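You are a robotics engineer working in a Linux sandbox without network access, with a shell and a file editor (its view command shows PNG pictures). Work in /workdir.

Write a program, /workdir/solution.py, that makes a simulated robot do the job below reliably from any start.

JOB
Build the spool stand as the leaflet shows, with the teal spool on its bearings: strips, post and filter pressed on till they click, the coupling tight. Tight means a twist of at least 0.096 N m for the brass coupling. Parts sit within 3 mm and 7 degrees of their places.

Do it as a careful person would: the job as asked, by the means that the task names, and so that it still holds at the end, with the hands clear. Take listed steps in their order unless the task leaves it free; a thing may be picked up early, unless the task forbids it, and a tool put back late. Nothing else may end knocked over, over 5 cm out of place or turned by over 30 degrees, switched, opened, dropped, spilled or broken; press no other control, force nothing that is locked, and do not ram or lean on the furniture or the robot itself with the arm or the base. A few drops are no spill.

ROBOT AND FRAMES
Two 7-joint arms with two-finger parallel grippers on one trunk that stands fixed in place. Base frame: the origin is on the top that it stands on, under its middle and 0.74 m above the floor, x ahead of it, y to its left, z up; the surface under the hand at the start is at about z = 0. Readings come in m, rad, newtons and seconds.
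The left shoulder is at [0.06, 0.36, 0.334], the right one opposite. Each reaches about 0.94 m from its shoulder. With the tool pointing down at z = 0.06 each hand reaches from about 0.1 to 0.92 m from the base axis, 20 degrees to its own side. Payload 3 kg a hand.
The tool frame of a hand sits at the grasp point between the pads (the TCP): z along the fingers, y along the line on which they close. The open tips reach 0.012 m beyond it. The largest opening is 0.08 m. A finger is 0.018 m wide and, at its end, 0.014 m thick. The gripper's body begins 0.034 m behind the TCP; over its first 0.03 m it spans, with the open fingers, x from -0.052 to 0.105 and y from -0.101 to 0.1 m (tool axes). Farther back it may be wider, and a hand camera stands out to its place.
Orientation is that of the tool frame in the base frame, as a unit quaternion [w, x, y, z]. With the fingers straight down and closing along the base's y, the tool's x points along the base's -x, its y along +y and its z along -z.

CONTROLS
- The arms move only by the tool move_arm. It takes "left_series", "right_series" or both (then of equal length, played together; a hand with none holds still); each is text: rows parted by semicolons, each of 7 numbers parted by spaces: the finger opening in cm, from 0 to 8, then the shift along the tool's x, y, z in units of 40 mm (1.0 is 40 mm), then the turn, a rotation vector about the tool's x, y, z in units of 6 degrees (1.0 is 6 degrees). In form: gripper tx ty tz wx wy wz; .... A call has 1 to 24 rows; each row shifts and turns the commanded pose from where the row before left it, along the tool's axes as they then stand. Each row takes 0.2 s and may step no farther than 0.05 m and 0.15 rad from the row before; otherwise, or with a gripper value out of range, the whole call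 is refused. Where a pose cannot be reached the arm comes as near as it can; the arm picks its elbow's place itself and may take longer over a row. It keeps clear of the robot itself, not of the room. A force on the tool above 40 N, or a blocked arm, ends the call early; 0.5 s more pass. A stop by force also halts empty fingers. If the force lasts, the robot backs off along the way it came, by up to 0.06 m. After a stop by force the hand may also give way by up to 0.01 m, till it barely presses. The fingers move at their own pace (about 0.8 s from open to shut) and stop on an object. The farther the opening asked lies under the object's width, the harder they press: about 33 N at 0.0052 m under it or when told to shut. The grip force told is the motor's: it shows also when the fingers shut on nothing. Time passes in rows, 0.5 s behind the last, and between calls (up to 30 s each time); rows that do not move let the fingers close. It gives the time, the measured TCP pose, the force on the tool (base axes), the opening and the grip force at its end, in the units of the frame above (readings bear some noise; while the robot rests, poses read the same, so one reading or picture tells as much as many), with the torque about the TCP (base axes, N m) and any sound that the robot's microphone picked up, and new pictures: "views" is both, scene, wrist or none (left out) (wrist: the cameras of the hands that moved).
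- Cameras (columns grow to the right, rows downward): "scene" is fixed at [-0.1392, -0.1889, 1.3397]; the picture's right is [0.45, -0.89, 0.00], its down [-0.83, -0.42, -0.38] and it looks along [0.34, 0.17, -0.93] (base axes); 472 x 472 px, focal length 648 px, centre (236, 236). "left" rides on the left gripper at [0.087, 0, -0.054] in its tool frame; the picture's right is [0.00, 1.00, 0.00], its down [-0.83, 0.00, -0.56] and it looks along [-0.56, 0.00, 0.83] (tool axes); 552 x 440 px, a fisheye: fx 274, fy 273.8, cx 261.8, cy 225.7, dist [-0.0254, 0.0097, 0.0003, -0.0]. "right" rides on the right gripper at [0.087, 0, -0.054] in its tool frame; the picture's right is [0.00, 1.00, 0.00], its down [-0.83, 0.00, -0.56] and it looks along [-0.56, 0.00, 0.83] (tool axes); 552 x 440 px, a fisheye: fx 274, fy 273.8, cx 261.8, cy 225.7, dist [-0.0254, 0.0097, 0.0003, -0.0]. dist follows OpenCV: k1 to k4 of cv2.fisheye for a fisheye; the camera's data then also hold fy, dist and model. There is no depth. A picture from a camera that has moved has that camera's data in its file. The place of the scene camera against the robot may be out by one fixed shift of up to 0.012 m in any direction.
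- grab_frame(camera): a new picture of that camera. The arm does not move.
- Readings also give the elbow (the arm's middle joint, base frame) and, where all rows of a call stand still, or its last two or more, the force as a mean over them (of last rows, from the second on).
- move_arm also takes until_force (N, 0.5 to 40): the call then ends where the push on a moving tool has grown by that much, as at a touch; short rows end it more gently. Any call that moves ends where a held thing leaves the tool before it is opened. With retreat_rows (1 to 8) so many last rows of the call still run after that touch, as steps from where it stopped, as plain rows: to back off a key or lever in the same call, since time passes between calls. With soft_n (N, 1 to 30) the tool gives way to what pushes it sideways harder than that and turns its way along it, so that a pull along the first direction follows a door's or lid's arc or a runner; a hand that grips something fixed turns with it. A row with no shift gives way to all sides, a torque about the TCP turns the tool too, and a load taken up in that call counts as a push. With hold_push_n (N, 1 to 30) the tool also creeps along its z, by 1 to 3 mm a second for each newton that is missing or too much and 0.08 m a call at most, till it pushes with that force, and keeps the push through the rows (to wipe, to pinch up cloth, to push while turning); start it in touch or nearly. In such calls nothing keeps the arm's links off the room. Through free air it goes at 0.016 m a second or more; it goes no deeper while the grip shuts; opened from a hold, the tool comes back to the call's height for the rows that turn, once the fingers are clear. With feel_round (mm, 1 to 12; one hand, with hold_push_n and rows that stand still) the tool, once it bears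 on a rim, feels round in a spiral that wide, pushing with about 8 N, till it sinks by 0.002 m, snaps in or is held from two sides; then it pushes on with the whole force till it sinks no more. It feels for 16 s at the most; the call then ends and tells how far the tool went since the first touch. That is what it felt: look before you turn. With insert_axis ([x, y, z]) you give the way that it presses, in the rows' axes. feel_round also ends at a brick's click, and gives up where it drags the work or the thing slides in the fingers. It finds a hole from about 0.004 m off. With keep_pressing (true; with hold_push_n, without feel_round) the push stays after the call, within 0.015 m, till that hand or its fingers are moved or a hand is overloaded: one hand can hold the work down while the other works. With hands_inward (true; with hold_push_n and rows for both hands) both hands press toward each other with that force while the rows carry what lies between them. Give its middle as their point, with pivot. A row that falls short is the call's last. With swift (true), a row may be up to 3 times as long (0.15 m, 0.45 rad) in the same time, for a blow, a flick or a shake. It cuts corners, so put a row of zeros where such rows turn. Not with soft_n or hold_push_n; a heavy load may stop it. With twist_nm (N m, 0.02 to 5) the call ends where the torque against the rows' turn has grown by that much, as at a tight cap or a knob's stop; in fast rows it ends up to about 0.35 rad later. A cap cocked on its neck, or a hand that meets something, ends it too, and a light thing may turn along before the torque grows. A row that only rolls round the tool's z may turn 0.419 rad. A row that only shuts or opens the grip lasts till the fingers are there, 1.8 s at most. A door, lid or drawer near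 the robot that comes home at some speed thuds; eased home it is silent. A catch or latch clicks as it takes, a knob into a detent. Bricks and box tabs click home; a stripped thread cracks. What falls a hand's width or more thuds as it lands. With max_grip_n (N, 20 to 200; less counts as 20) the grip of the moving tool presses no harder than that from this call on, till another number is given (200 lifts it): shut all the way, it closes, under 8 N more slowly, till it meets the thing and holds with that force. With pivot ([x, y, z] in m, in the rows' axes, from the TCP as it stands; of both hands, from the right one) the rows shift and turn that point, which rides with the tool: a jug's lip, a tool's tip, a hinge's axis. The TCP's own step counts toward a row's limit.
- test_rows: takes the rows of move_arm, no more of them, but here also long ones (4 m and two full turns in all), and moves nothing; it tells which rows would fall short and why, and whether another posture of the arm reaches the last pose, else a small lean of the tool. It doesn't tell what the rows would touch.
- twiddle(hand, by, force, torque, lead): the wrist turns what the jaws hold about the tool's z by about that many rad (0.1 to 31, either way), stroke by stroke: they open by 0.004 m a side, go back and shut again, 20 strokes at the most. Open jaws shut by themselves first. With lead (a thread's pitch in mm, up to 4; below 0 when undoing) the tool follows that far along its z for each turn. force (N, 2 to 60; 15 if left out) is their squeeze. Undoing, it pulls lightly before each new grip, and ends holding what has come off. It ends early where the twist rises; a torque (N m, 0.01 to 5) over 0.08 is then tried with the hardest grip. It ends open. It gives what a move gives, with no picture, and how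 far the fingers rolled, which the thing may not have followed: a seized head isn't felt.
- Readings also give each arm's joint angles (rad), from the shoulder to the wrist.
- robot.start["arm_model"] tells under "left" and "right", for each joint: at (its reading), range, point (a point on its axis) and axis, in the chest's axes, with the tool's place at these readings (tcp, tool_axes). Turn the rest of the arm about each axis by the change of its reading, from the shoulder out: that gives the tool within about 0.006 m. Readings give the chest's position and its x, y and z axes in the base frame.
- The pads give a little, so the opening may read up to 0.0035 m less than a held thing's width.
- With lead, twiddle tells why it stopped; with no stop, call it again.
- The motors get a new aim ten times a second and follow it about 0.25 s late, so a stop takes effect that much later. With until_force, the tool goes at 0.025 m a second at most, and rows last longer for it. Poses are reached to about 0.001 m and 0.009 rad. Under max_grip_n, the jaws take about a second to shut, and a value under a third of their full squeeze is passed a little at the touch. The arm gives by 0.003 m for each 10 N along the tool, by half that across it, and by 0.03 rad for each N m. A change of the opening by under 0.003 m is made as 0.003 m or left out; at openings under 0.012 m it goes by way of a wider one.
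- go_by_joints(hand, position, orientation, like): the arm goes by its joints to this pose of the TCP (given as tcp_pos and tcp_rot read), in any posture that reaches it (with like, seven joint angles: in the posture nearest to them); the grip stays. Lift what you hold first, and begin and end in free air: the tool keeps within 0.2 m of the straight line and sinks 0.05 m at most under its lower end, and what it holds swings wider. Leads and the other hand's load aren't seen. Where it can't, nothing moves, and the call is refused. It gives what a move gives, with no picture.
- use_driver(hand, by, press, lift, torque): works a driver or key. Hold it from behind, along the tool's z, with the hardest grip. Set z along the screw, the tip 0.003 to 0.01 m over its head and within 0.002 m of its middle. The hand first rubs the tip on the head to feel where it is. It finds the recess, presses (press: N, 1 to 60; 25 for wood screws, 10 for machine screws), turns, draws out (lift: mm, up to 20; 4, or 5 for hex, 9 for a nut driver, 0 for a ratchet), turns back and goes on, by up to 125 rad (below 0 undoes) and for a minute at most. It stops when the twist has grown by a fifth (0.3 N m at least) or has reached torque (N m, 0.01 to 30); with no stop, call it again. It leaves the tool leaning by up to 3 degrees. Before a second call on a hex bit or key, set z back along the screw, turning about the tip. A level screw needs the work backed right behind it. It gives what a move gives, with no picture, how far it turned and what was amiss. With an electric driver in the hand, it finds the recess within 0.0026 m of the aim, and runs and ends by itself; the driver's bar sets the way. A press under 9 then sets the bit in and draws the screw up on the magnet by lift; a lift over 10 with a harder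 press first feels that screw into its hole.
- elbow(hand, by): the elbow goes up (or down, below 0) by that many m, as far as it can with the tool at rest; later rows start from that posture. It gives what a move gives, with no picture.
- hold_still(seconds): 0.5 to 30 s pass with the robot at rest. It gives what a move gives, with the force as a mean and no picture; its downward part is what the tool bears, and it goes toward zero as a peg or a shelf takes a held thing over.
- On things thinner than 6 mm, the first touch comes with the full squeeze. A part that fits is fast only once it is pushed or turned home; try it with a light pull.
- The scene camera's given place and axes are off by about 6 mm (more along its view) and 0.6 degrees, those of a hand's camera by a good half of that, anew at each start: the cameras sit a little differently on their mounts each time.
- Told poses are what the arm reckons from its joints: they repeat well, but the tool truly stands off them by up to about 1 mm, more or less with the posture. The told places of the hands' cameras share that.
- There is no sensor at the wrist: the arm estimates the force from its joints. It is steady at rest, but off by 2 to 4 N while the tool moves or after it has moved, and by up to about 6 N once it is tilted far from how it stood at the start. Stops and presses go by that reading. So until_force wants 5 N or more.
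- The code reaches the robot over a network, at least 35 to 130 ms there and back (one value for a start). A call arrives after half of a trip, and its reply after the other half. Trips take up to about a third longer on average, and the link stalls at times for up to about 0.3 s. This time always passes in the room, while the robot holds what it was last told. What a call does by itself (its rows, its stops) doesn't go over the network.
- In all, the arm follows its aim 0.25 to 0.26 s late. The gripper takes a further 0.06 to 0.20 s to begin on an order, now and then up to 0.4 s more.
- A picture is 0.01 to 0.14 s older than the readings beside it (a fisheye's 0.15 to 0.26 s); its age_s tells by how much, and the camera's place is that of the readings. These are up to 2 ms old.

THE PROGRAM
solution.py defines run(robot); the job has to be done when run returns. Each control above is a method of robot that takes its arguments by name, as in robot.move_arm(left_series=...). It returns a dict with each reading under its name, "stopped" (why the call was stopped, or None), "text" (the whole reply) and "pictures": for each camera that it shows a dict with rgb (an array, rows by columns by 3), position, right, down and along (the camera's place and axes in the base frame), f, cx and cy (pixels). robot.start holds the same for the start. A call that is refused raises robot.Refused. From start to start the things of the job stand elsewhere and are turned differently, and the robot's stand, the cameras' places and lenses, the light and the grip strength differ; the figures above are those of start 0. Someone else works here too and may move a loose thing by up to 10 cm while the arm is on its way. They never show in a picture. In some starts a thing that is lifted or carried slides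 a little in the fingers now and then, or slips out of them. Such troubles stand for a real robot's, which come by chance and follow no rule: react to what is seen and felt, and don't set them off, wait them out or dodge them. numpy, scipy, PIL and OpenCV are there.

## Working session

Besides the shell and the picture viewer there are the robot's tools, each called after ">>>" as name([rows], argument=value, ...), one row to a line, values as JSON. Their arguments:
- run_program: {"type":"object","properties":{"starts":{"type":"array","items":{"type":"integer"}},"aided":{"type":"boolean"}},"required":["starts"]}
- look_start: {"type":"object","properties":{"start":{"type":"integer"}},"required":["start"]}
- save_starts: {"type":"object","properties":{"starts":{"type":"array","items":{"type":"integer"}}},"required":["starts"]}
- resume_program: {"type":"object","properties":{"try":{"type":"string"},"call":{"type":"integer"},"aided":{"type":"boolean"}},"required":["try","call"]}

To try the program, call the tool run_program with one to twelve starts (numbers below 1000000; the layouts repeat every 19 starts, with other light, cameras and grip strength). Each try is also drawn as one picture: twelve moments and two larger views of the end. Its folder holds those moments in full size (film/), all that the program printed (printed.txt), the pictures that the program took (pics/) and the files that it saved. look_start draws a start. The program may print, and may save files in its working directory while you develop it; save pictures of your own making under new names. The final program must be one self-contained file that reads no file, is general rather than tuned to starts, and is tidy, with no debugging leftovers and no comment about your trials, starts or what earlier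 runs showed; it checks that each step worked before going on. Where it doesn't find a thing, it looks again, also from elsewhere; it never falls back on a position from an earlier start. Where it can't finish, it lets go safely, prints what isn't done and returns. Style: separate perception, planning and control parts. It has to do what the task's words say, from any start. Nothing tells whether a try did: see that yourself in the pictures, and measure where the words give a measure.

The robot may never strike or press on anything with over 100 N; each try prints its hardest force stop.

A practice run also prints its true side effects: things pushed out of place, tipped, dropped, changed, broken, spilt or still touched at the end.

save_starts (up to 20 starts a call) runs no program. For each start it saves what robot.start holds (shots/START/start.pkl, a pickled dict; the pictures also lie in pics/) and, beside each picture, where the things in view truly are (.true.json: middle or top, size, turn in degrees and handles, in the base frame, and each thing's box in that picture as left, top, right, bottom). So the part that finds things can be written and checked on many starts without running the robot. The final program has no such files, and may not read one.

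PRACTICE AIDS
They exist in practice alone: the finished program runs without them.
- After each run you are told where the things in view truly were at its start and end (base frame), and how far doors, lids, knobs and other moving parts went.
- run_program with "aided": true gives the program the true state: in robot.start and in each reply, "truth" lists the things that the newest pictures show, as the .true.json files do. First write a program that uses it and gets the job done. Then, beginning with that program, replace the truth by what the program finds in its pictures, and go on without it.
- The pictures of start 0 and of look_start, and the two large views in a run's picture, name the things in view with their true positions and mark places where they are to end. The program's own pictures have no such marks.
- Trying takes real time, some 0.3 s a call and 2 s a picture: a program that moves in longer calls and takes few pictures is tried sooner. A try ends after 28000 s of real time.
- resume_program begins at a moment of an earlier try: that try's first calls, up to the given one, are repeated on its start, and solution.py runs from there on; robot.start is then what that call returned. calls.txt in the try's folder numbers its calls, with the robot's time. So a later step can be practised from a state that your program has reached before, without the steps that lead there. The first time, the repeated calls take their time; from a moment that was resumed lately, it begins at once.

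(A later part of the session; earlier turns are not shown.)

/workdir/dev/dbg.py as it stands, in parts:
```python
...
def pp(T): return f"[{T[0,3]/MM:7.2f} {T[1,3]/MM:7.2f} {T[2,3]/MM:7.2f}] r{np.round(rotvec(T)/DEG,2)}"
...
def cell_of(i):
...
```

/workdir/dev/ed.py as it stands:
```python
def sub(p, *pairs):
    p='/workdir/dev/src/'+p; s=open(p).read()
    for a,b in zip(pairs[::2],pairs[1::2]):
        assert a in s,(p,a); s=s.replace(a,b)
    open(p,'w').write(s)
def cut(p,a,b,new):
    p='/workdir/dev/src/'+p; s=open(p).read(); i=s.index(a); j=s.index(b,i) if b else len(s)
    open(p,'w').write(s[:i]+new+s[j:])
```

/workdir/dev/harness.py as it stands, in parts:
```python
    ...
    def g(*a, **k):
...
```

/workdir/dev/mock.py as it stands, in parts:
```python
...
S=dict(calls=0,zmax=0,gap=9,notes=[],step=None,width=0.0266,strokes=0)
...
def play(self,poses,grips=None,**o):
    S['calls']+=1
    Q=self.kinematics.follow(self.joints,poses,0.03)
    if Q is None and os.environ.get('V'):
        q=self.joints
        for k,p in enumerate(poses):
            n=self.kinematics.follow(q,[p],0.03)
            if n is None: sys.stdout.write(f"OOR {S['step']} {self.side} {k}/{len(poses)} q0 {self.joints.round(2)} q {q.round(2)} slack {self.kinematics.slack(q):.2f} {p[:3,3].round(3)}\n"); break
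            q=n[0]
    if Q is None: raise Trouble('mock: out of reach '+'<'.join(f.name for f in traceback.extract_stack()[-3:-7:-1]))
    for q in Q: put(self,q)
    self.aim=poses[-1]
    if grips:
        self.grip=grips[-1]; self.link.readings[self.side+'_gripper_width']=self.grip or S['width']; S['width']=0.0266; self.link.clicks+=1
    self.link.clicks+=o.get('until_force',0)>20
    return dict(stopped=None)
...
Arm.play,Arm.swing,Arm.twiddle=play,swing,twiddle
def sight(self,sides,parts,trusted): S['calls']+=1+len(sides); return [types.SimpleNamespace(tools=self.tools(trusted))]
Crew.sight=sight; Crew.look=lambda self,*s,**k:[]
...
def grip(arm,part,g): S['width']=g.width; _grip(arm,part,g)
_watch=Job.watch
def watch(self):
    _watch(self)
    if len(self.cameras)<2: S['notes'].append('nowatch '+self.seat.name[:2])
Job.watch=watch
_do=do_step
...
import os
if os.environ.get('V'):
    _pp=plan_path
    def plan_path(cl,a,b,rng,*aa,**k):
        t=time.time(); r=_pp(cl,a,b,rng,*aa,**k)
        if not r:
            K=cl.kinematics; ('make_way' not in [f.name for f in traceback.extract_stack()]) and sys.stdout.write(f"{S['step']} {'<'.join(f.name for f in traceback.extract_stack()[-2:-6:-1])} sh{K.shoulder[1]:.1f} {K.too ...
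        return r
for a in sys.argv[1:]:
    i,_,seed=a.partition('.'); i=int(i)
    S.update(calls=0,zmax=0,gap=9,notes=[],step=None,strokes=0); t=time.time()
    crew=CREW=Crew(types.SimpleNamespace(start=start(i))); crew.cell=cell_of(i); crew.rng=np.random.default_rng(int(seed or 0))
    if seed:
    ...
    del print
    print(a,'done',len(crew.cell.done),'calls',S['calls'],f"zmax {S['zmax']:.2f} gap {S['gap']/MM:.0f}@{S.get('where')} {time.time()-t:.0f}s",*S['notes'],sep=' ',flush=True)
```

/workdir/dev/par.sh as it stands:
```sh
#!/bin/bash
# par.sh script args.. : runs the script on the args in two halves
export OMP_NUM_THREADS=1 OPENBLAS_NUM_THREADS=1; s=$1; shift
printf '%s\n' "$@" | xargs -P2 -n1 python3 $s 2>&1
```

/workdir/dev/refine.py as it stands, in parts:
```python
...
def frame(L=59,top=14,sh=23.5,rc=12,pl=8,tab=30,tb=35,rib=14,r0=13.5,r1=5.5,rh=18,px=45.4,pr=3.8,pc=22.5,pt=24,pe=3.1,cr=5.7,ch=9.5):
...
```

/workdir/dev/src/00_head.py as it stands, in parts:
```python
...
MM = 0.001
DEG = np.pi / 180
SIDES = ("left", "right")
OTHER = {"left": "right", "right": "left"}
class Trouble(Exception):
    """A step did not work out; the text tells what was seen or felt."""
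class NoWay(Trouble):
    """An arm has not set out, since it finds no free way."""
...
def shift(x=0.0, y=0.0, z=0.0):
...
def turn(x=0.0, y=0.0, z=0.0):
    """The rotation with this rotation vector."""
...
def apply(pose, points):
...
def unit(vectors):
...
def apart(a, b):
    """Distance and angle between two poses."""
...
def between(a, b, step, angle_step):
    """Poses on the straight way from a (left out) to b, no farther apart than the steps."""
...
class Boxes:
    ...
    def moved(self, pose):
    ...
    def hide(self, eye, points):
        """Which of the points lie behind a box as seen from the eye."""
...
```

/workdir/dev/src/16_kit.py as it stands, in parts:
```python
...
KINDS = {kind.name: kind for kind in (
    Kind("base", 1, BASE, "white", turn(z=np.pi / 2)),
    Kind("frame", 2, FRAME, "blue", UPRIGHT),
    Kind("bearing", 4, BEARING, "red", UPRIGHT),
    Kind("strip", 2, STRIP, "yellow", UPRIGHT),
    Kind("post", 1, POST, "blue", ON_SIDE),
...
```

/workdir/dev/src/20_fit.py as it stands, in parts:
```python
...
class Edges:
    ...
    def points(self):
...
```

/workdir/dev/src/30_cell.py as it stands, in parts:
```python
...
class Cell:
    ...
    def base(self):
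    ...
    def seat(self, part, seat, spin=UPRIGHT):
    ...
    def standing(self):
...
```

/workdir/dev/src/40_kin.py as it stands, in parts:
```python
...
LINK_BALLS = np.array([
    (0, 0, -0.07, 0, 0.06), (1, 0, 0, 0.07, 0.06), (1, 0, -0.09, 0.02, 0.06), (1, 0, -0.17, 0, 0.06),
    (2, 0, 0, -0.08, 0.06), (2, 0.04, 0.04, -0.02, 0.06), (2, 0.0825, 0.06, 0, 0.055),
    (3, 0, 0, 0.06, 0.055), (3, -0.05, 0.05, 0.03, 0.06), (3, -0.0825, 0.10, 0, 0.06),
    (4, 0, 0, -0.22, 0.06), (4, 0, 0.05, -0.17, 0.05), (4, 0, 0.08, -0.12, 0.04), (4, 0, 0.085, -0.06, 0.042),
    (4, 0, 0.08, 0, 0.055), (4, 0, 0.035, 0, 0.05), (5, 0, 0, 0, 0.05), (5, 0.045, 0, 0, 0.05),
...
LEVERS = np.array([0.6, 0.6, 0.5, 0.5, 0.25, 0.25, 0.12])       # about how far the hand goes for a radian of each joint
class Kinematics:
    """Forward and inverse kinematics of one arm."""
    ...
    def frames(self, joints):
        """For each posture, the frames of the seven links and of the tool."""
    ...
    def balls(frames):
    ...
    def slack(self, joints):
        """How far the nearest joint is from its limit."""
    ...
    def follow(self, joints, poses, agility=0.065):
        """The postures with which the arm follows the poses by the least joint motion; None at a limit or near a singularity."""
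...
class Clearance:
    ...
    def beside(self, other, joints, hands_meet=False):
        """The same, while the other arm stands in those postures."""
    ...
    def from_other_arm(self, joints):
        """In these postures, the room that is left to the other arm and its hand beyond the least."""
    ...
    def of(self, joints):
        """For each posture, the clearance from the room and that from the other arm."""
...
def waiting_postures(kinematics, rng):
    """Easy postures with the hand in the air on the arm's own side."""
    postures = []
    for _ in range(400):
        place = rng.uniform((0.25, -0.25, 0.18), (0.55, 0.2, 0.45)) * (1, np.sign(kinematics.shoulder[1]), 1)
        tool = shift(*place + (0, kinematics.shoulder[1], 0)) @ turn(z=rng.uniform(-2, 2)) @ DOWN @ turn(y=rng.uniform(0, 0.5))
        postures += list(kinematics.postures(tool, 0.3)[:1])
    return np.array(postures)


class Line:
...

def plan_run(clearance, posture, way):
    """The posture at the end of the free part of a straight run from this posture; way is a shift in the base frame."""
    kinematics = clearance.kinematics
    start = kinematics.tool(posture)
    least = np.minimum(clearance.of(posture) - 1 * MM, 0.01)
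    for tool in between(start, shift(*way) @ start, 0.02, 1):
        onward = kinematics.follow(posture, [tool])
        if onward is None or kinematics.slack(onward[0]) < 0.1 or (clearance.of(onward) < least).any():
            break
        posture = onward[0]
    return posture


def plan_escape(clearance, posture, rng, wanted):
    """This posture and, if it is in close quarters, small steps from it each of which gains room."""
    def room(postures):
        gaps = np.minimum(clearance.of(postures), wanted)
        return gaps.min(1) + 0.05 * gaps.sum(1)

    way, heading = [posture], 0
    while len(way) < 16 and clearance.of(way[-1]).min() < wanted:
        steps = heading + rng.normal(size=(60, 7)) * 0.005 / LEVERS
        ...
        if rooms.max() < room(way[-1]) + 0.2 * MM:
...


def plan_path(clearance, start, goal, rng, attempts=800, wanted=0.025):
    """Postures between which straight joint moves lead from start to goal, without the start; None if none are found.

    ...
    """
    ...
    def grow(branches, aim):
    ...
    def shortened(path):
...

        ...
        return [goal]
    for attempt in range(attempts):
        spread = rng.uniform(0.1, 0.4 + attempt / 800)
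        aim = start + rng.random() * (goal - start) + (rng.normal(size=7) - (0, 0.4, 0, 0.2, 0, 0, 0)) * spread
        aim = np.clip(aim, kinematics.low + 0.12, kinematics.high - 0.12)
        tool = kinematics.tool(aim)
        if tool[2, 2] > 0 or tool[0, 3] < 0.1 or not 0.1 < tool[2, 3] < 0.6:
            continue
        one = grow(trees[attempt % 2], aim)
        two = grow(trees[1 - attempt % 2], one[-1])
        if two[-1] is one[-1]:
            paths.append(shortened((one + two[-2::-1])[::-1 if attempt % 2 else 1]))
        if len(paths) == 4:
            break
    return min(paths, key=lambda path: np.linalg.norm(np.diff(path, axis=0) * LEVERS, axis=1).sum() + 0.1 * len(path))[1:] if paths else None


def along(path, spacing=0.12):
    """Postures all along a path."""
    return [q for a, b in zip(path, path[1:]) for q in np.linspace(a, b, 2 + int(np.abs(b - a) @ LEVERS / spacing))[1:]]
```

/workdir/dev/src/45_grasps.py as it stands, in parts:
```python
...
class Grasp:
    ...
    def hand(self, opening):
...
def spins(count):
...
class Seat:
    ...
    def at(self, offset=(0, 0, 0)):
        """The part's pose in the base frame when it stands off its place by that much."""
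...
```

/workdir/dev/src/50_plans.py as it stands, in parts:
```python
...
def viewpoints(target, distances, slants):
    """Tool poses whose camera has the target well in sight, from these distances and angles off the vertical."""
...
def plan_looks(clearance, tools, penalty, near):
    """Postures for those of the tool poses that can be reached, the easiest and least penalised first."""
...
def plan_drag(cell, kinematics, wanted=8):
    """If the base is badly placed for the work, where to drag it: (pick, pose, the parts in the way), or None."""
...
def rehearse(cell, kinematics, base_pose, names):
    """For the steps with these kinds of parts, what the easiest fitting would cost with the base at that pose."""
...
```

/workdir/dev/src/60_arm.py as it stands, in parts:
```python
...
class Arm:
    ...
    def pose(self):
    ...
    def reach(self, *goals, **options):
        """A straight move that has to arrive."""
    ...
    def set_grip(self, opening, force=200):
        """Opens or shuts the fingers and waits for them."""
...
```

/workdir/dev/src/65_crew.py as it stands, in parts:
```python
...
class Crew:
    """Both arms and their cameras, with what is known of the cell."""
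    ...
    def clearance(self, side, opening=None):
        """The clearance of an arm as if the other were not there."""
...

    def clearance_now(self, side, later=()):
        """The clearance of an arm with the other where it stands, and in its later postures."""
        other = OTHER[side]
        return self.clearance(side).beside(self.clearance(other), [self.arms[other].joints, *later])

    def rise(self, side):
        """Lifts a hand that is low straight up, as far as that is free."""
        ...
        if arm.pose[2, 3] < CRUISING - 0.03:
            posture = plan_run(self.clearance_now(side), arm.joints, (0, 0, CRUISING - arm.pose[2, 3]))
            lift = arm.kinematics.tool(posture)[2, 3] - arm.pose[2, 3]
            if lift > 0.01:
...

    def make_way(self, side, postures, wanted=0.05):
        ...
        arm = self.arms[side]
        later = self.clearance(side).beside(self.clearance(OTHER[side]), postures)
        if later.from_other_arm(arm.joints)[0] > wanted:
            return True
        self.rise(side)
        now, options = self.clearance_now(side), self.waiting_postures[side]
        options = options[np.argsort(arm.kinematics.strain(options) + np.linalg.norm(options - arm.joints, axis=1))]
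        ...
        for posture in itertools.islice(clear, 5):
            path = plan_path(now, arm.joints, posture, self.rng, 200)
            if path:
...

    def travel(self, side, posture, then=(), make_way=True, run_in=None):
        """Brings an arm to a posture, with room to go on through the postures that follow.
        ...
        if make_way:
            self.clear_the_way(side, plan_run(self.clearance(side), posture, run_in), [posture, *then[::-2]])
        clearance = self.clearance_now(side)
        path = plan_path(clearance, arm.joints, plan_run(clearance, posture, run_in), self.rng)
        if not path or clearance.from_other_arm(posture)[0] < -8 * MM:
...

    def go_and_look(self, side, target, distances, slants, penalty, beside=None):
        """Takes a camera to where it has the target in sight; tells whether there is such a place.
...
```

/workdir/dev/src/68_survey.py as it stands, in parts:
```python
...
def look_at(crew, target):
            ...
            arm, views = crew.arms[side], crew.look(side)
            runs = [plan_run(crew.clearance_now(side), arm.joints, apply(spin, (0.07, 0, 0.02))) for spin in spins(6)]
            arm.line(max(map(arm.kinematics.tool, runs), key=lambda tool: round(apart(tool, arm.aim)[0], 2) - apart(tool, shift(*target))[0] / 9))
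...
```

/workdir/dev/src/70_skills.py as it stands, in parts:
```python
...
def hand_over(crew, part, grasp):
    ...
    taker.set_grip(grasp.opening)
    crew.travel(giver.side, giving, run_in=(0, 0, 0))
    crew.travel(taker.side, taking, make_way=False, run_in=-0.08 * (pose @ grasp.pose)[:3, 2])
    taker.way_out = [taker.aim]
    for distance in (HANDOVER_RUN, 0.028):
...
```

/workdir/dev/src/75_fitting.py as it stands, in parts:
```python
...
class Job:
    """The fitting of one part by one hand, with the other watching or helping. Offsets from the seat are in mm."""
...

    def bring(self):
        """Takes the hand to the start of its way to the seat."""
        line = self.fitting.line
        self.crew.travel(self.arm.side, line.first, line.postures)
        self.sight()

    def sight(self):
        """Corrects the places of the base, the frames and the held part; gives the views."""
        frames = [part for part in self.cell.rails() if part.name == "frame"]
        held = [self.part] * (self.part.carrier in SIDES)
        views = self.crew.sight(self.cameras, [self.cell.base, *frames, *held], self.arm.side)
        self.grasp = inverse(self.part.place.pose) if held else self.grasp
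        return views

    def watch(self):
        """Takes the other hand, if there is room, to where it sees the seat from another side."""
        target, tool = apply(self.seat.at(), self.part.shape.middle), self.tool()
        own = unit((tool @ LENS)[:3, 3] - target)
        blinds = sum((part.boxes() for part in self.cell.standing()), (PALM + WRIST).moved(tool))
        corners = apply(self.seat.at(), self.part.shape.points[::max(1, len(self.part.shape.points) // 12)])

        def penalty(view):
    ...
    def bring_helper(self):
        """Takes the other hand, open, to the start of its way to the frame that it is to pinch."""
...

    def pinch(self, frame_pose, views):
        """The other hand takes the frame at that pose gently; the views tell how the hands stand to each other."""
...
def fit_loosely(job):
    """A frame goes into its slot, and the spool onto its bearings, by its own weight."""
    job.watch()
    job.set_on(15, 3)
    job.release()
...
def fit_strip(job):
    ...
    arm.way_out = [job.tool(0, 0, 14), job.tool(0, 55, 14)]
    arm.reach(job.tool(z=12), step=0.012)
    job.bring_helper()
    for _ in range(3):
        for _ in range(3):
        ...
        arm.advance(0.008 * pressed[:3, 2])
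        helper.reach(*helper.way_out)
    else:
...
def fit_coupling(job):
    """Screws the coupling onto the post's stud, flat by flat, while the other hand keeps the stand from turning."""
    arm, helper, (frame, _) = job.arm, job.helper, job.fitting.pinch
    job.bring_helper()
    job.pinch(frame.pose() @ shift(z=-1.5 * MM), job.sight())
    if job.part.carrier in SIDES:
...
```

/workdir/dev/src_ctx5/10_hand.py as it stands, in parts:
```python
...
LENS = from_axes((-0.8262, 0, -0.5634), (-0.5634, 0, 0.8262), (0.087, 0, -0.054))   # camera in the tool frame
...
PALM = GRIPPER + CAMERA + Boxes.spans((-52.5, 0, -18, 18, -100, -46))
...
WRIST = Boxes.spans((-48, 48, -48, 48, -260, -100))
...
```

```bash
cd /workdir; python3 - <<'EOF'
s=open('/workdir/dev/mock.py').read()
s=s.replace("            K=cl.kinematics;","            if 'make_way' not in [f.name for f in traceback.extract_stack()]: pickle.dump((cl,a,b),open(f\"/workdir/tmp/pp_{i}_{S['step'] and S['step'][0]}.pkl\",'wb'))\n            K=cl.kinematics;")
open('/workdir/dev/mock.py','w').write(s)
EOF
V=1 dev/par.sh dev/mock.py 6 1 > /dev/null; ls tmp/pp_*
cat > dev/pview.py <<'EOF'
exec(open('/workdir/dev/load.py').read())
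def pview(cl,qs,name='a'):
    ims=[]
    for ax in ((1,0),(1,2),(0,2)):
        im=np.full((480,520,3),255,np.uint8)
        def px(p):
            p=np.asarray(p); u=p[...,ax[0]]; v=p[...,ax[1]]
            u=260-u*480 if ax[0]==1 else 100+u*480
            return np.stack([u,440-(v+(.1 if ax[1]==0 else 0))*480],-1).astype(np.int32)
        def boxes(B,c):
            for P,h in zip(B.poses,B.halves):
                if h.max()>.7: continue
                cs=apply(P,np.array(list(itertools.product((-1,1),repeat=3)))*h)
                cv2.polylines(im,[cv2.convexHull(px(cs))],True,c,1)
        boxes(cl.things,(150,150,150)); boxes(cl.far_hand,(255,0,0))
        for b in cl.far_balls: cv2.circle(im,tuple(map(int,px(b[:3]))),int(b[3]*480),(255,0,0),1)
        for q,c in zip(qs,((0,160,0),(0,0,255),(200,0,200))):
            f=cl.kinematics.frames(q); boxes(cl.hand.moved(f[0,7]),c)
            for b,r in zip(cl.kinematics.balls(f)[0],LINK_BALLS[:,4]): cv2.circle(im,tuple(map(int,px(b))),int(r*480),c,1)
        ims.append(im)
    cv2.imwrite(f'/workdir/tmp/{name}.png',np.hstack(ims)[...,::-1])
if __name__=='__main__':
    cl,a,b=pickle.load(open(sys.argv[1],'rb')); pview(cl,[a,b]); print(a,b)
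    W=np.linspace(a,b,21); print((cl.of(W)/MM).round().T)
    e=plan_escape(cl,b,np.random.default_rng(0),.035); print((cl.of(np.array(e))/MM).round().T)
EOF
python3 dev/pview.py tmp/pp_6_coupling.pkl
```

```text
tmp/pp_1_bearing.pkl
tmp/pp_1_frame.pkl
tmp/pp_6_coupling.pkl
[ 0.135 -0.035 -0.129  2.367  0.154  1.124  0.352] [ 0.916  0.076  0.335  2.587 -1.006  0.656 -0.858]
[[ 40.  40.  40.  40.  40.  40.  40.  40.  40.  40.  40.  40.  40.  40.  40.  40.  40.  40.  40.  35.  22.]
 [ 70.  70.  60.  37.  16.  -6. -27. -22. -36. -70. -98. -95. -79. -68. -60. -52. -41. -19.  11.  34.  55.]]
[[22. 30. 36.]
 [55. 46. 40.]]
```

View /workdir/tmp/a.png

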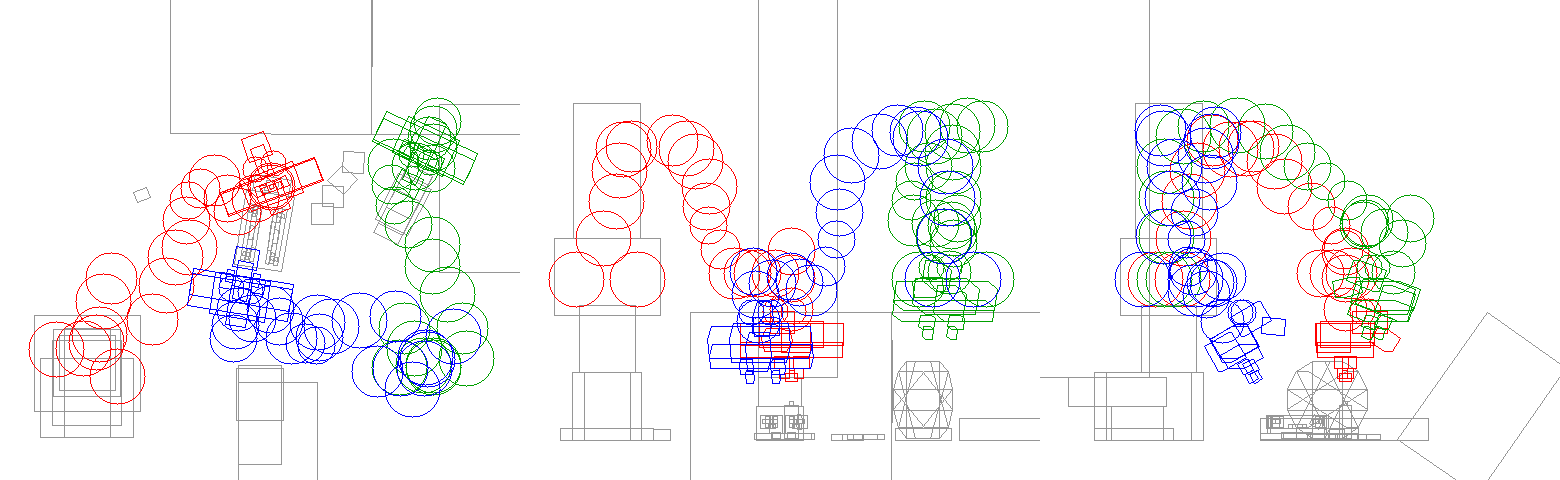

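```bash
cd /workdir; cat > /tmp/e1.py <<'EOF'
exec(open('/workdir/dev/ed.py').read())
cut('40_kin.py','def plan_run(','def plan_escape(','''def plan_run(clearance, posture, way, wanted=0.01):
    """The postures along the free part of a straight run from this posture; way is a shift in the base frame."""
    kinematics, run = clearance.kinematics, [posture]
    start = kinematics.tool(posture)
    least = np.minimum(clearance.of(posture) - 1 * MM, wanted)
    for tool in between(start, shift(*way) @ start, 0.02, 1):
        onward = kinematics.follow(run[-1], [tool])
        if onward is None or kinematics.slack(onward[0]) < 0.1 or (clearance.of(onward) < least).any():
            break
        run.append(onward[0])
    return run


''')
sub('40_kin.py','''    for attempt in range(attempts):
        spread = rng.uniform(0.1, 0.4 + attempt / 800)
        aim = start + rng.random() * (goal - start) + (rng.normal(size=7) - (0, 0.4, 0, 0.2, 0, 0, 0)) * spread
        aim = np.clip(aim, kinematics.low + 0.12, kinematics.high - 0.12)
        tool = kinematics.tool(aim)
        if tool[2, 2] > 0 or tool[0, 3] < 0.1 or not 0.1 < tool[2, 3] < 0.6:
            continue
        one = grow(trees[attempt % 2], aim)
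        two = grow(trees[1 - attempt % 2], one[-1])
        if two[-1] is one[-1]:
            paths.append(shortened((one + two[-2::-1])[::-1 if attempt % 2 else 1]))
        if len(paths) == 4:
            break
''','''    for attempt in range(attempts):
        tree, other = trees[attempt % 2], trees[1 - attempt % 2]
        branch = tree[rng.integers(len(tree)) if rng.random() < 0.6 else 0]
        if attempt % 4 < 2:
            heading = unit(rng.normal(size=3) + (0, np.sign(kinematics.shoulder[1]), 0.7))
            run = plan_run(clearance, branch[-1], heading * rng.uniform(0.1, 0.3), wanted)[1:]
            one = branch + list(itertools.takewhile(lambda posture: is_handy(kinematics.tool(posture)), run))
            tree += [one] * (len(one) > len(branch))
        else:
            aim = branch[-1] + rng.random() * (other[0][-1] - branch[-1]) + rng.normal(size=7) * rng.uniform(0.1, 0.6)
            aim = np.clip(aim, kinematics.low + 0.12, kinematics.high - 0.12)
            one = grow(tree, aim) if is_handy(kinematics.tool(aim)) else branch
        two = grow(other, one[-1]) if one is not branch else branch[:1]
        if one is not branch and two[-1] is one[-1]:
            paths.append(shortened((one + two[-2::-1])[::-1 if attempt % 2 else 1]))
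        if len(paths) == 4 or paths and attempt > 60:
            break
''','''def plan_path(clearance, start, goal, rng, attempts=800''','''def is_handy(tool):
    """Whether a tool pose is one that a path may lead through: before the trunk, and not pointing up."""
    return tool[2, 2] < 0 and tool[0, 3] > 0.05 and 0.05 < tool[2, 3] < 0.55


def plan_path(clearance, start, goal, rng, attempts=500''',
'''        two = grow(other, one[-1]) if one is not branch else branch[:1]
        if one is not branch and two[-1] is one[-1]:''','''        two = len(one) > 1 and one[-1] is not branch[-1] and grow(other, one[-1])
        if two and two[-1] is one[-1]:''','two = len(one) > 1 and one[-1]','two = one[-1]')
sub('65_crew.py','CRUISING - arm.pose[2, 3]))\n','CRUISING - arm.pose[2, 3]))[-1]\n','plan_run(self.clearance(side), posture, run_in),','plan_run(self.clearance(side), posture, run_in)[-1],','plan_run(clearance, posture, run_in),','plan_run(clearance, posture, run_in)[-1],','self.rng, 200)','self.rng, 120)')
sub('68_survey.py','apply(spin, (0.07, 0, 0.02)))','apply(spin, (0.07, 0, 0.02)))[-1]')
EOF
python3 /tmp/e1.py; cat > /tmp/t.py <<'EOF'
exec(open('/workdir/dev/load.py').read())
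for f in sorted(glob.glob('/workdir/tmp/pp_*.pkl')):
    cl,a,b=pickle.load(open(f,'rb'))
    for s in range(4):
        t=time.time(); p=plan_path(cl,a,b,np.random.default_rng(s)); print(f[-18:],p and len(p),p and np.linalg.norm(np.diff([a]+p,axis=0)*LEVERS,axis=1).sum().round(2),f'{time.time()-t:.1f}s')
EOF
OMP_NUM_THREADS=1 python3 /tmp/t.py
```

```text
p/pp_1_bearing.pkl None None 1.8s
p/pp_1_bearing.pkl None None 1.9s
p/pp_1_bearing.pkl None None 1.7s
p/pp_1_bearing.pkl None None 1.7s
tmp/pp_1_frame.pkl None None 2.2s
tmp/pp_1_frame.pkl None None 2.3s
tmp/pp_1_frame.pkl None None 2.5s
tmp/pp_1_frame.pkl 5 1.61 1.8s
/pp_6_coupling.pkl 9 1.59 2.4s
/pp_6_coupling.pkl None None 3.2s
/pp_6_coupling.pkl None None 3.3s
/pp_6_coupling.pkl None None 3.1s
```

```bash
cd /workdir; python3 dev/pview.py tmp/pp_1_bearing.pkl; cp tmp/a.png tmp/b.png; python3 dev/pview.py tmp/pp_1_frame.pkl; python3 -c "
import cv2,numpy as np
cv2.imwrite('tmp/a.png',np.vstack([cv2.imread('tmp/b.png'),cv2.imread('tmp/a.png')]))"
```

```text
[-0.018 -0.525  0.025  2.382  0.085  1.387  0.592] [ 1.176 -0.117  0.011  2.86   2.43  -0.198 -1.968]
[[  36.   40.   40.   40.   40.   40.   40.   40.   40.   40.   40.   40.   40.   40.   40.   40.   40.   40.   40.   40.   39.]
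 [  70.   70.   55.   24.    3.  -15.  -35.  -39.  -49.  -61.  -71.  -69.  -81. -100. -104.  -84.  -58.  -31.  -10.   18.   46.]]
[[39.]
 [46.]]
[ 0.095 -0.259  0.007  2.086 -0.032  1.308 -1.768] [ 1.108 -0.354  0.135  2.581 -1.109  0.81  -2.82 ]
[[ 40.  40.  40.  40.  40.  40.  40.  40.  40.  40.  40.  40.  40.  40.  40.  40.  40.  39.  38.  35.  10.]
 [ 70.  70.  70.  70.  70.  69.  39.  15.   2. -14. -21. -35. -35. -37. -33. -25. -16.  -7.   0.  14.  31.]]
[[10. 20. 25. 27. 29.]
 [31. 23. 26. 29. 29.]]
```

View /workdir/tmp/a.png

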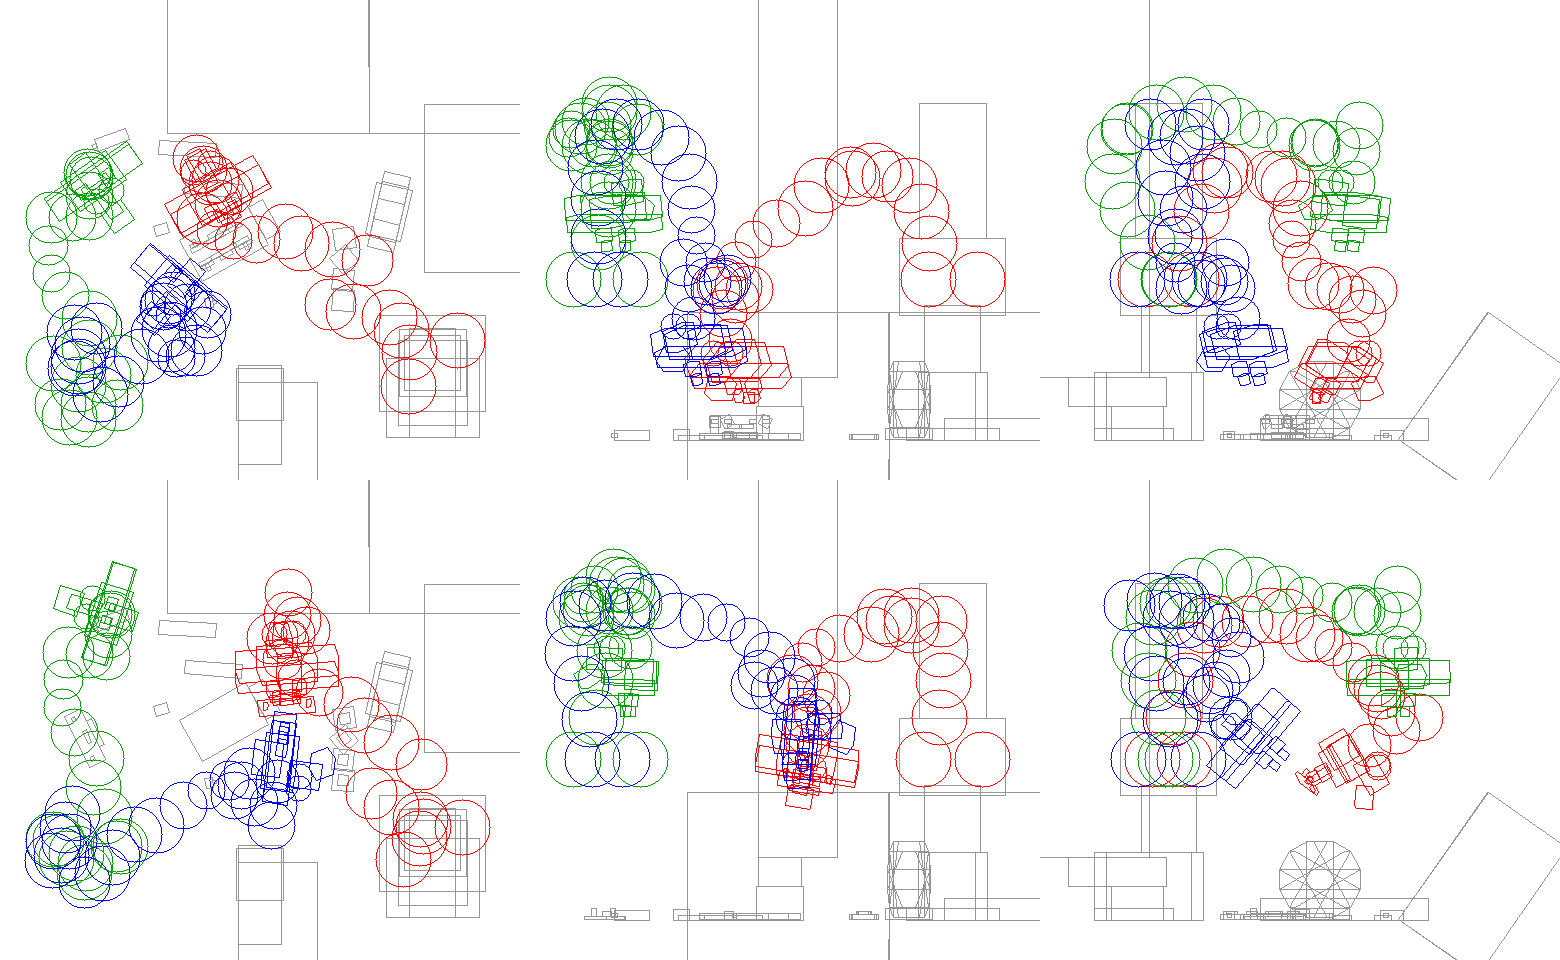

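```bash
cd /workdir; sed -i 's/np.random.default_rng(s))/np.random.default_rng(s),wanted=0.008)/' /tmp/t.py; OMP_NUM_THREADS=1 python3 /tmp/t.py
```

```text
p/pp_1_bearing.pkl None None 1.9s
p/pp_1_bearing.pkl None None 1.9s
p/pp_1_bearing.pkl None None 1.9s
p/pp_1_bearing.pkl None None 1.9s
tmp/pp_1_frame.pkl 3 1.37 2.3s
tmp/pp_1_frame.pkl None None 2.3s
tmp/pp_1_frame.pkl 4 1.11 1.6s
tmp/pp_1_frame.pkl 3 1.38 0.6s
/pp_6_coupling.pkl 4 1.64 3.1s
/pp_6_coupling.pkl None None 3.1s
/pp_6_coupling.pkl 6 1.39 1.9s
/pp_6_coupling.pkl 5 1.54 2.9s
```

```bash
cd /workdir; cat > /tmp/e1.py <<'EOF'
exec(open('/workdir/dev/ed.py').read())
cut('65_crew.py','    def go_and_look(','    def sight(','''    def gather(self, *goals):
        """Brings the arms to postures near each other; a goal is (side, posture, run_in). The one nearer the trunk goes first."""
        inner, outer = sorted(goals, key=lambda goal: self.kinematics[goal[0]].frames(goal[1])[0, 5:, 0, 3].mean())
        for first, second in ((inner, outer), (outer, inner)):
            with contextlib.suppress(NoWay):
                self.travel(first[0], first[1], run_in=first[2])
                return self.travel(second[0], second[1], make_way=False, run_in=second[2])
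        raise NoWay("the arms find no free ways to each other")

    def go_and_look(self, side, target, distances, slants, penalty):
        """Takes a camera to where it has the target in sight; tells whether there is such a place."""
        postures = plan_looks(self.clearance(side), viewpoints(target, distances, slants), penalty, self.arms[side].joints)
        for posture in itertools.islice(postures, 0, 15, 3):
            with contextlib.suppress(NoWay):
                self.travel(side, posture)
                return True
        return False

''')
sub('65_crew.py','''    def clearance_now(self, side, later=()):
        """The clearance of an arm with the other where it stands, and in its later postures."""
        other = OTHER[side]
        return self.clearance(side).beside(self.clearance(other), [self.arms[other].joints, *later])
''','''    def clearance_now(self, side, postures=None):
        """The clearance of an arm with the other where it stands, or else in these postures."""
        other = OTHER[side]
        return self.clearance(side).beside(self.clearance(other), self.arms[other].joints if postures is None else postures)
''','later = self.clearance(side).beside(self.clearance(OTHER[side]), postures)','later = self.clearance_now(side, postures)',
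'''        path = plan_path(clearance, arm.joints, plan_run(clearance, posture, run_in)[-1], self.rng)
''','''        before = plan_run(clearance, posture, run_in)[-1]
        path = plan_path(clearance, arm.joints, before, self.rng) or plan_path(clearance, arm.joints, before, self.rng, wanted=0.012)
''')
sub('40_kin.py','attempts=500','attempts=300')
sub('70_skills.py','''    crew.travel(giver.side, giving, run_in=(0, 0, 0))
    crew.travel(taker.side, taking, make_way=False, run_in=-0.08 * (pose @ grasp.pose)[:3, 2])
''','''    crew.gather((giver.side, giving, (0, 0, 0)), (taker.side, taking, -0.08 * (pose @ grasp.pose)[:3, 2]))
''')
cut('75_fitting.py','    def bring(self):','    def sight(self):','''    def bring(self):
        """Takes the hand to the start of its way to the seat, and the other hand to where it is to help or to watch."""
        line, helping, planned = self.fitting.line, self.fitting.helping, self.seat.at()
        own = (self.arm.side, line.first, None)
        if helping:
            start = self.helper.kinematics.tool(helping.first)
            self.helper.set_grip(self.fitting.pinch[1].opening)
            self.crew.gather(own, (self.helper.side, helping.first, -0.06 * start[:3, 2]))
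            self.cameras = SIDES
        for posture in () if helping else itertools.islice(self.watching_postures(), 0, 6, 3):
            with contextlib.suppress(NoWay):
                self.crew.gather(own, (self.helper.side, posture, None))
                self.cameras = SIDES
                break
        if self.cameras != SIDES:
            self.crew.travel(self.arm.side, line.first, line.postures)
        self.sight()
        if apart(planned, self.seat.at())[0] > 12 * MM:
            raise Trouble("the base has been moved")

''')
cut('75_fitting.py','    def watch(self):','    def pinch(self','''    def watching_postures(self):
        """Postures in which the other hand sees the seat from another side, the best first."""
        target, tool = apply(self.seat.at(), self.part.shape.middle), self.tool()
        own = unit((tool @ LENS)[:3, 3] - target)
        blinds = sum((part.boxes() for part in self.cell.standing()), (PALM + WRIST).moved(tool))
        corners = apply(self.seat.at(), self.part.shape.points[::max(1, len(self.part.shape.points) // 12)])

        def penalty(view):
            eye = (view @ LENS)[:3, 3]
            return 3 * abs(unit(eye - target) @ own) + 12 * np.linalg.norm(eye - target) + 5 * blinds.hide(eye, corners).mean()

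        clearance = self.crew.clearance_now(self.helper.side, [self.fitting.line.first, *self.fitting.line.postures[::-3]])
        return plan_looks(clearance, viewpoints(target, (0.15, 0.19, 0.23, 0.28), (45, 55, 65)), penalty, self.helper.joints)

''')
sub('75_fitting.py','    job.watch()\n','','    job.bring_helper()\n','','''        helper.reach(*helper.way_out)''','''        helper.reach(*helper.way_out)''')
EOF
python3 /tmp/e1.py; python3 - <<'EOF'
s=open('/workdir/dev/mock.py').read()
s=s.replace("_watch=Job.watch","_watch=Job.bring").replace("Job.watch=watch","Job.bring=watch")
s=s.replace("        if not r:\n","        if not r and k.get('wanted'):\n")
s=s.replace("for a in sys.argv[1:]:","""if os.environ.get('V'):
    _cw=Crew.clear_the_way
    def cw(self,side,goal,then):
        try: _cw(self,side,goal,then)
        except NoWay:
            o=OTHER[side]; L=self.clearance_now(o,[goal,*then]); g=L.from_other_arm(self.waiting_postures[o])
            sys.stdout.write(f"CLEAR {S['step']} {side} {self.arms[side].pose[:3,3].round(2)}->{self.kinematics[side].tool(goal)[:3,3].round(2)} other {self.arms[o].pose[:3,3].round(2)} best {g.max()/MM:.0f} {(self.clearance(side).of(np.array([self.arms[side].joints,goal]))[:,0]/MM).round()} {bool(_pp(self.clearance(side),self.arms[side].joints,goal,self.rng))}\\n")
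            pickle.dump((self.clearance_now(side),self.arms[side].joints,goal),open(f"/workdir/tmp/cw_{i}.pkl",'wb')); raise
    Crew.clear_the_way=cw
for a in sys.argv[1:]:""")
s=s.replace("print(a,'done'","S['notes']=list(dict.fromkeys(S['notes'])); print(a,'done'")
open('/workdir/dev/mock.py','w').write(s)
EOF
V=1 dev/par.sh dev/mock.py 12 2 0 1 3 4 5 6 | uniq | cut -c1-420
```

```text
OOR ('frame', -1) right 0/2 q0 [ 1.1  -0.04  0.26  2.88  2.   -0.18 -1.37] q [ 1.1  -0.04  0.26  2.88  2.   -0.18 -1.37] slack 0.16 [ 0.228 -0.122  0.116]
OOR ('bearing', 1, 1) right 0/2 q0 [ 0.63  0.09  0.79  2.74  2.03 -0.27 -1.37] q [ 0.63  0.09  0.79  2.74  2.03 -0.27 -1.37] slack 0.30 [ 0.219 -0.074  0.116]
2 done 6 calls 561 zmax 0.44 gap 50@('frame', -1) 31s ('frame', -1) Trouble: mock: out of reach come_down<pick_up<take<fetch. ('bearing', 1, 1) Trouble: mock: out of reach come_down<pick_up<take<fetch. nowatch be ('strip', 1) Trouble: the arms find no free ways to each other. ('strip', 1) GIVEUP there have been too many troubles
12 done 12 calls 935 zmax 0.48 gap 36@('strip', 1) 42s nowatch be
0 done 3 calls 241 zmax 0.43 gap 51@('bearing', 1, 1) 16s nowatch fr nowatch be ('bearing', 1, -1) Trouble: there is no way to the bearing's place. ('bearing', 1, -1) GIVEUP there have been too many troubles
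3 done 7 calls 680 zmax 0.45 gap 41@('bearing', -1, 1) 54s nowatch be ('strip', -1) Trouble: the arms find no free ways to each other. ('strip', -1) GIVEUP there have been too many troubles
CLEAR ('bearing', -1, 1) left [0.34 0.05 0.22]->[ 0.23 -0.17  0.19] other [0.25 0.11 0.12] best 70 [40. 40.] True
OOR ('strip', 1) left 0/2 q0 [ 1.18 -0.12  0.01  2.86  2.43 -0.2  -1.97] q [ 1.18 -0.12  0.01  2.86  2.43 -0.2  -1.97] slack 0.18 [0.232 0.156 0.127]
1 done 6 calls 571 zmax 0.43 gap 52@('bearing', 1, 1) 59s nowatch fr nowatch be ('bearing', -1, 1) Trouble: no way can be cleared for the left arm. ('strip', 1) Trouble: mock: out of reach come_down<pick_up<take<fetch. ('strip', 1) Trouble: the arms find no free ways to each other. ('strip', 1) GIVEUP there have been too many troubles
OOR ('bearing', 1, 1) left 0/2 q0 [ 0.68  0.01 -0.36  2.86 -2.08 -0.28  1.03] q [ 0.68  0.01 -0.36  2.86 -2.08 -0.28  1.03] slack 0.18 [0.258 0.164 0.116]
4 done 6 calls 599 zmax 0.44 gap 37@('bearing', -1, -1) 41s ('bearing', 1, 1) Trouble: mock: out of reach hand_over<fetch<do_step<do_step. ('strip', 1) Trouble: the arms find no free ways to each other. ('strip', 1) GIVEUP there have been too many troubles
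CLEAR ('post',) right [0.21 0.3  0.12]->[0.33 0.11 0.19] other [ 0.46 -0.08  0.19] best 70 [ 6. 40.] True
5 done 12 calls 1009 zmax 0.52 gap 40@('post',) 66s nowatch fr ('post',) Trouble: no way can be cleared for the right arm. nowatch po
CLEAR ('post',) right [ 0.54 -0.42  0.28]->[0.35 0.23 0.19] other [0.29 0.03 0.19] best 70 [40. 40.] True
6 done 12 calls 902 zmax 0.54 gap 31@('strip', -1) 45s nowatch be ('post',) Trouble: no way can be cleared for the right arm. nowatch po nowatch fi
```

```bash
cd /workdir; cat > /tmp/e1.py <<'EOF'
exec(open('/workdir/dev/ed.py').read())
sub('75_fitting.py','''            start = self.helper.kinematics.tool(helping.first)
            self.helper.set_grip(self.fitting.pinch[1].opening)
            self.crew.gather(own, (self.helper.side, helping.first, -0.06 * start[:3, 2]))
''','''            self.helper.set_grip(self.fitting.pinch[1].opening)
            self.crew.gather(own, (self.helper.side, self.standby_posture(), (0, 0, 0)))
''','''    def watching_postures(self):''','''    def standby_posture(self):
        """A posture near the start of the helping hand's way in which it leaves room for the part to come down."""
        crew, line, helping = self.crew, self.fitting.line, self.fitting.helping
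        descent = plan_run(crew.clearance(self.arm.side), line.first, (0, 0, 0.06))[::-1] + list(line.postures[::3])
        back = -self.helper.kinematics.tool(helping.first)[:3, 2]
        ways = [unit(back * (1, 1, rise) + apply(spin, (0.5, 0, 0))) * 0.11 for rise in (0.3, 1) for spin in spins(5)]
        options = [plan_run(crew.clearance(self.helper.side), helping.first, way)[-1] for way in ways]
        return max(options, key=crew.clearance_now(self.helper.side, descent).from_other_arm)

    def bring_helper(self):
        """Takes the other hand on to the start of its way to the frame that it is to pinch."""
        first = self.fitting.helping.first
        start = self.helper.kinematics.tool(first)
        self.crew.travel(self.helper.side, first, make_way=False, run_in=-0.04 * start[:3, 2], rise=False)
        self.helper.way_out = [start]

    def watching_postures(self):''','''    arm.reach(job.tool(z=12), step=0.012)
''','''    arm.reach(job.tool(z=12), step=0.012)
    job.bring_helper()
''','''job.fitting.pinch
    job.pinch(''','''job.fitting.pinch
    job.bring_helper()
    job.pinch(''')
sub('65_crew.py','make_way=True, run_in=None):','make_way=True, run_in=None, rise=True):','''        self.rise(side)
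        if make_way:''','''        if rise:
            self.rise(side)
        if make_way:''','''        if later.from_other_arm(arm.joints)[0] > wanted:
''','''        crossed = (arm.pose[1, 3] - self.kinematics[OTHER[side]].frames(postures)[:, 7, 1, 3]) * arm.kinematics.shoulder[1] < 0
        if later.from_other_arm(arm.joints)[0] > wanted and not crossed.any():
''')
sub('40_kin.py','''    for _ in range(400):
        place = rng.uniform((0.25, -0.25, 0.18), (0.55, 0.2, 0.45))''','''    for _ in range(600):
        place = rng.uniform((0.22, -0.25, 0.18), (0.62, 0.2, 0.6))''')
EOF
python3 /tmp/e1.py; sed -i 's/    Q=self.kinematics.follow(self.joints,poses,0.03)/    Q=self.kinematics.follow(self.joints,poses,0 if grips else 0.03)/' dev/mock.py
cat > /tmp/t.py <<'EOF'
exec(open('/workdir/dev/load.py').read())
c=cell_of(0); K={s:Kinematics(s,start(0)) for s in SIDES}
print(pp(c.base.pose()))
print(np.array(list(rehearse(c,K,c.base.pose(),KINDS))).T)
p=plan_drag(c,K); print(p and pp(p[1]))
EOF
python3 /tmp/t.py;  V=1 dev/par.sh dev/mock.py 2 1 3 4 5 6 | uniq | cut -c1-420
```

```text
[ 212.91  106.96   -0.30] r[  -0.02   -0.   -177.37]
[[0.949 0.635   inf 4.605 0.494 0.252   inf   inf 0.22    inf 0.28  0.588]
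 [0.233 0.162   inf   inf 0.264 0.257   inf   inf 0.128   inf 0.131 0.347]]
[ 260.00   20.00    0.00] r[  -0.     -0.   -162.37]
2 done 12 calls 912 zmax 0.57 gap 38@('strip', 1) 34s nowatch be
1 done 12 calls 941 zmax 0.58 gap 34@('coupling',) 56s nowatch fr nowatch be nowatch po
3 done 12 calls 997 zmax 0.55 gap 41@('bearing', -1, 1) 63s nowatch be nowatch fi nowatch sp
4 done 12 calls 962 zmax 0.58 gap 27@('strip', -1) 50s nowatch fi
5 done 12 calls 953 zmax 0.59 gap 56@('strip', 1) 38s nowatch fr
6 done 12 calls 905 zmax 0.60 gap 31@('strip', -1) 47s nowatch be nowatch fi
```

```bash
cd /workdir; cat > /tmp/t.py <<'EOF'
exec(open('/workdir/dev/load.py').read())
c=cell_of(0); K={s:Kinematics(s,start(0)) for s in SIDES}
for p in c.parts: print(p.name,pp(p.pose()))
for x,y,yaw in ((.26,.02,-162),(.3,.02,-162),(.32,.06,-162),(.32,.08,-177)):
    print(np.array(list(rehearse(c,K,shift(x,y)@turn(z=yaw*DEG),KINDS))).T.round(1))
EOF
python3 /tmp/t.py; (V=1 dev/par.sh dev/mock.py 7 8 9 10 11 13 14 15 16 17 18 | uniq | cut -c1-420)
```

```text
base [ 212.91  106.96   -0.30] r[  -0.02   -0.   -177.37]
spool [ 447.91 -292.29   83.58] r[89.68 -8.36 -8.36]
frame [ 389.52    5.08   -0.46] r[  0.     0.01 -16.18]
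frame [ 476.76  291.53   -0.42] r[-0.    0.02 23.06]
strip [ 422.57  132.04   -0.43] r[-0.01 -0.   79.88]
strip [ 480.81  148.23   -0.30] r[-0.    0.   89.67]
post [ 354.18  216.25    9.83] r[ 85.04 -34.81 -34.82]
bearing [ 358.91 -197.26   14.49] r[ -0.     0.   174.49]
bearing [ 317.34 -193.03   14.49] r[ -0.    -0.   174.74]
bearing [ 399.98 -201.74   14.50] r[-0.    0.   83.85]
bearing [ 441.54 -206.06   14.50] r[ 0.   -0.   88.07]
filter [ 123.39  166.03   10.97] r[  41.05 -101.46 -101.46]
coupling [ 314.93  127.23    8.94] r[ 87.64 -24.1  -24.1 ]
[[0.2 0.1 1.1 1.8 0.3 0.3 4.5 3.5 0.1 inf 0.1 0.2]
 [0.1 0.1 4.3 inf 0.2 0.2 1.4 1.6 0.1 1.6 0.1 0.2]]
[[0.1 0.1 0.8 2.1 0.2 0.2 inf 2.4 0.1 4.7 0.1 0.1]
 [0.1 0.1 3.4 1.2 0.2 0.2 1.6 1.4 0.1 1.1 0.1 0.3]]
[[0.1 0.1 0.7 3.9 0.2 0.2 inf 2.8 0.1 inf 0.1 0.1]
 [0.1 0.1 3.2 1.8 0.2 0.2 1.6 1.1 0.1 1.  0.1 0.1]]
[[0.2 0.1 0.7 3.  0.2 0.2 inf 0.8 0.1 inf 0.1 0.2]
 [0.1 0.1 2.1 2.2 0.2 0.2 1.2 0.7 0.1 0.7 0.1 0.1]]
7 done 12 calls 918 zmax 0.60 gap 39@('bearing', 1, -1) 46s nowatch fr nowatch be nowatch po
8 done 12 calls 998 zmax 0.53 gap 41@('strip', 1) 47s nowatch fi
10 done 12 calls 965 zmax 0.55 gap 30@('strip', 1) 36s nowatch po
9 done 6 calls 613 zmax 0.55 gap 55@('bearing', -1, -1) 53s nowatch be ('strip', 1) Trouble: the arms find no free ways to each other. ('strip', 1) GIVEUP there have been too many troubles
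11 done 6 calls 586 zmax 0.59 gap 39@('strip', 1) 32s ('strip', 1) Trouble: the arms find no free ways to each other. ('strip', 1) GIVEUP there have been too many troubles
13 done 12 calls 1019 zmax 0.57 gap 52@('strip', 1) 50s nowatch fr nowatch be nowatch fi
14 done 12 calls 906 zmax 0.59 gap 42@('coupling',) 37s nowatch fr nowatch sp
16 done 12 calls 900 zmax 0.59 gap 49@('bearing', 1, 1) 36s nowatch fr nowatch be
15 done 12 calls 947 zmax 0.57 gap 54@('bearing', 1, 1) 45s nowatch be
('frame', 1) travel<gather<bring<watch sh0.4 [0.53 0.22 0.55]->[0.43 0.51 0.19] [[40.0, 64.0], [40.0, 35.0]] dq[-2.5  1.2  1.7  0.8 -0.7 -0.4 -0.5] 2s
17 done 6 calls 510 zmax 0.58 gap 49@('frame', 1) 39s nowatch be ('strip', 1) Trouble: there is no way to the strip's place. ('strip', 1) GIVEUP there have been too many troubles
18 done 12 calls 904 zmax 0.57 gap 47@('bearing', 1, 1) 39s nowatch be
```

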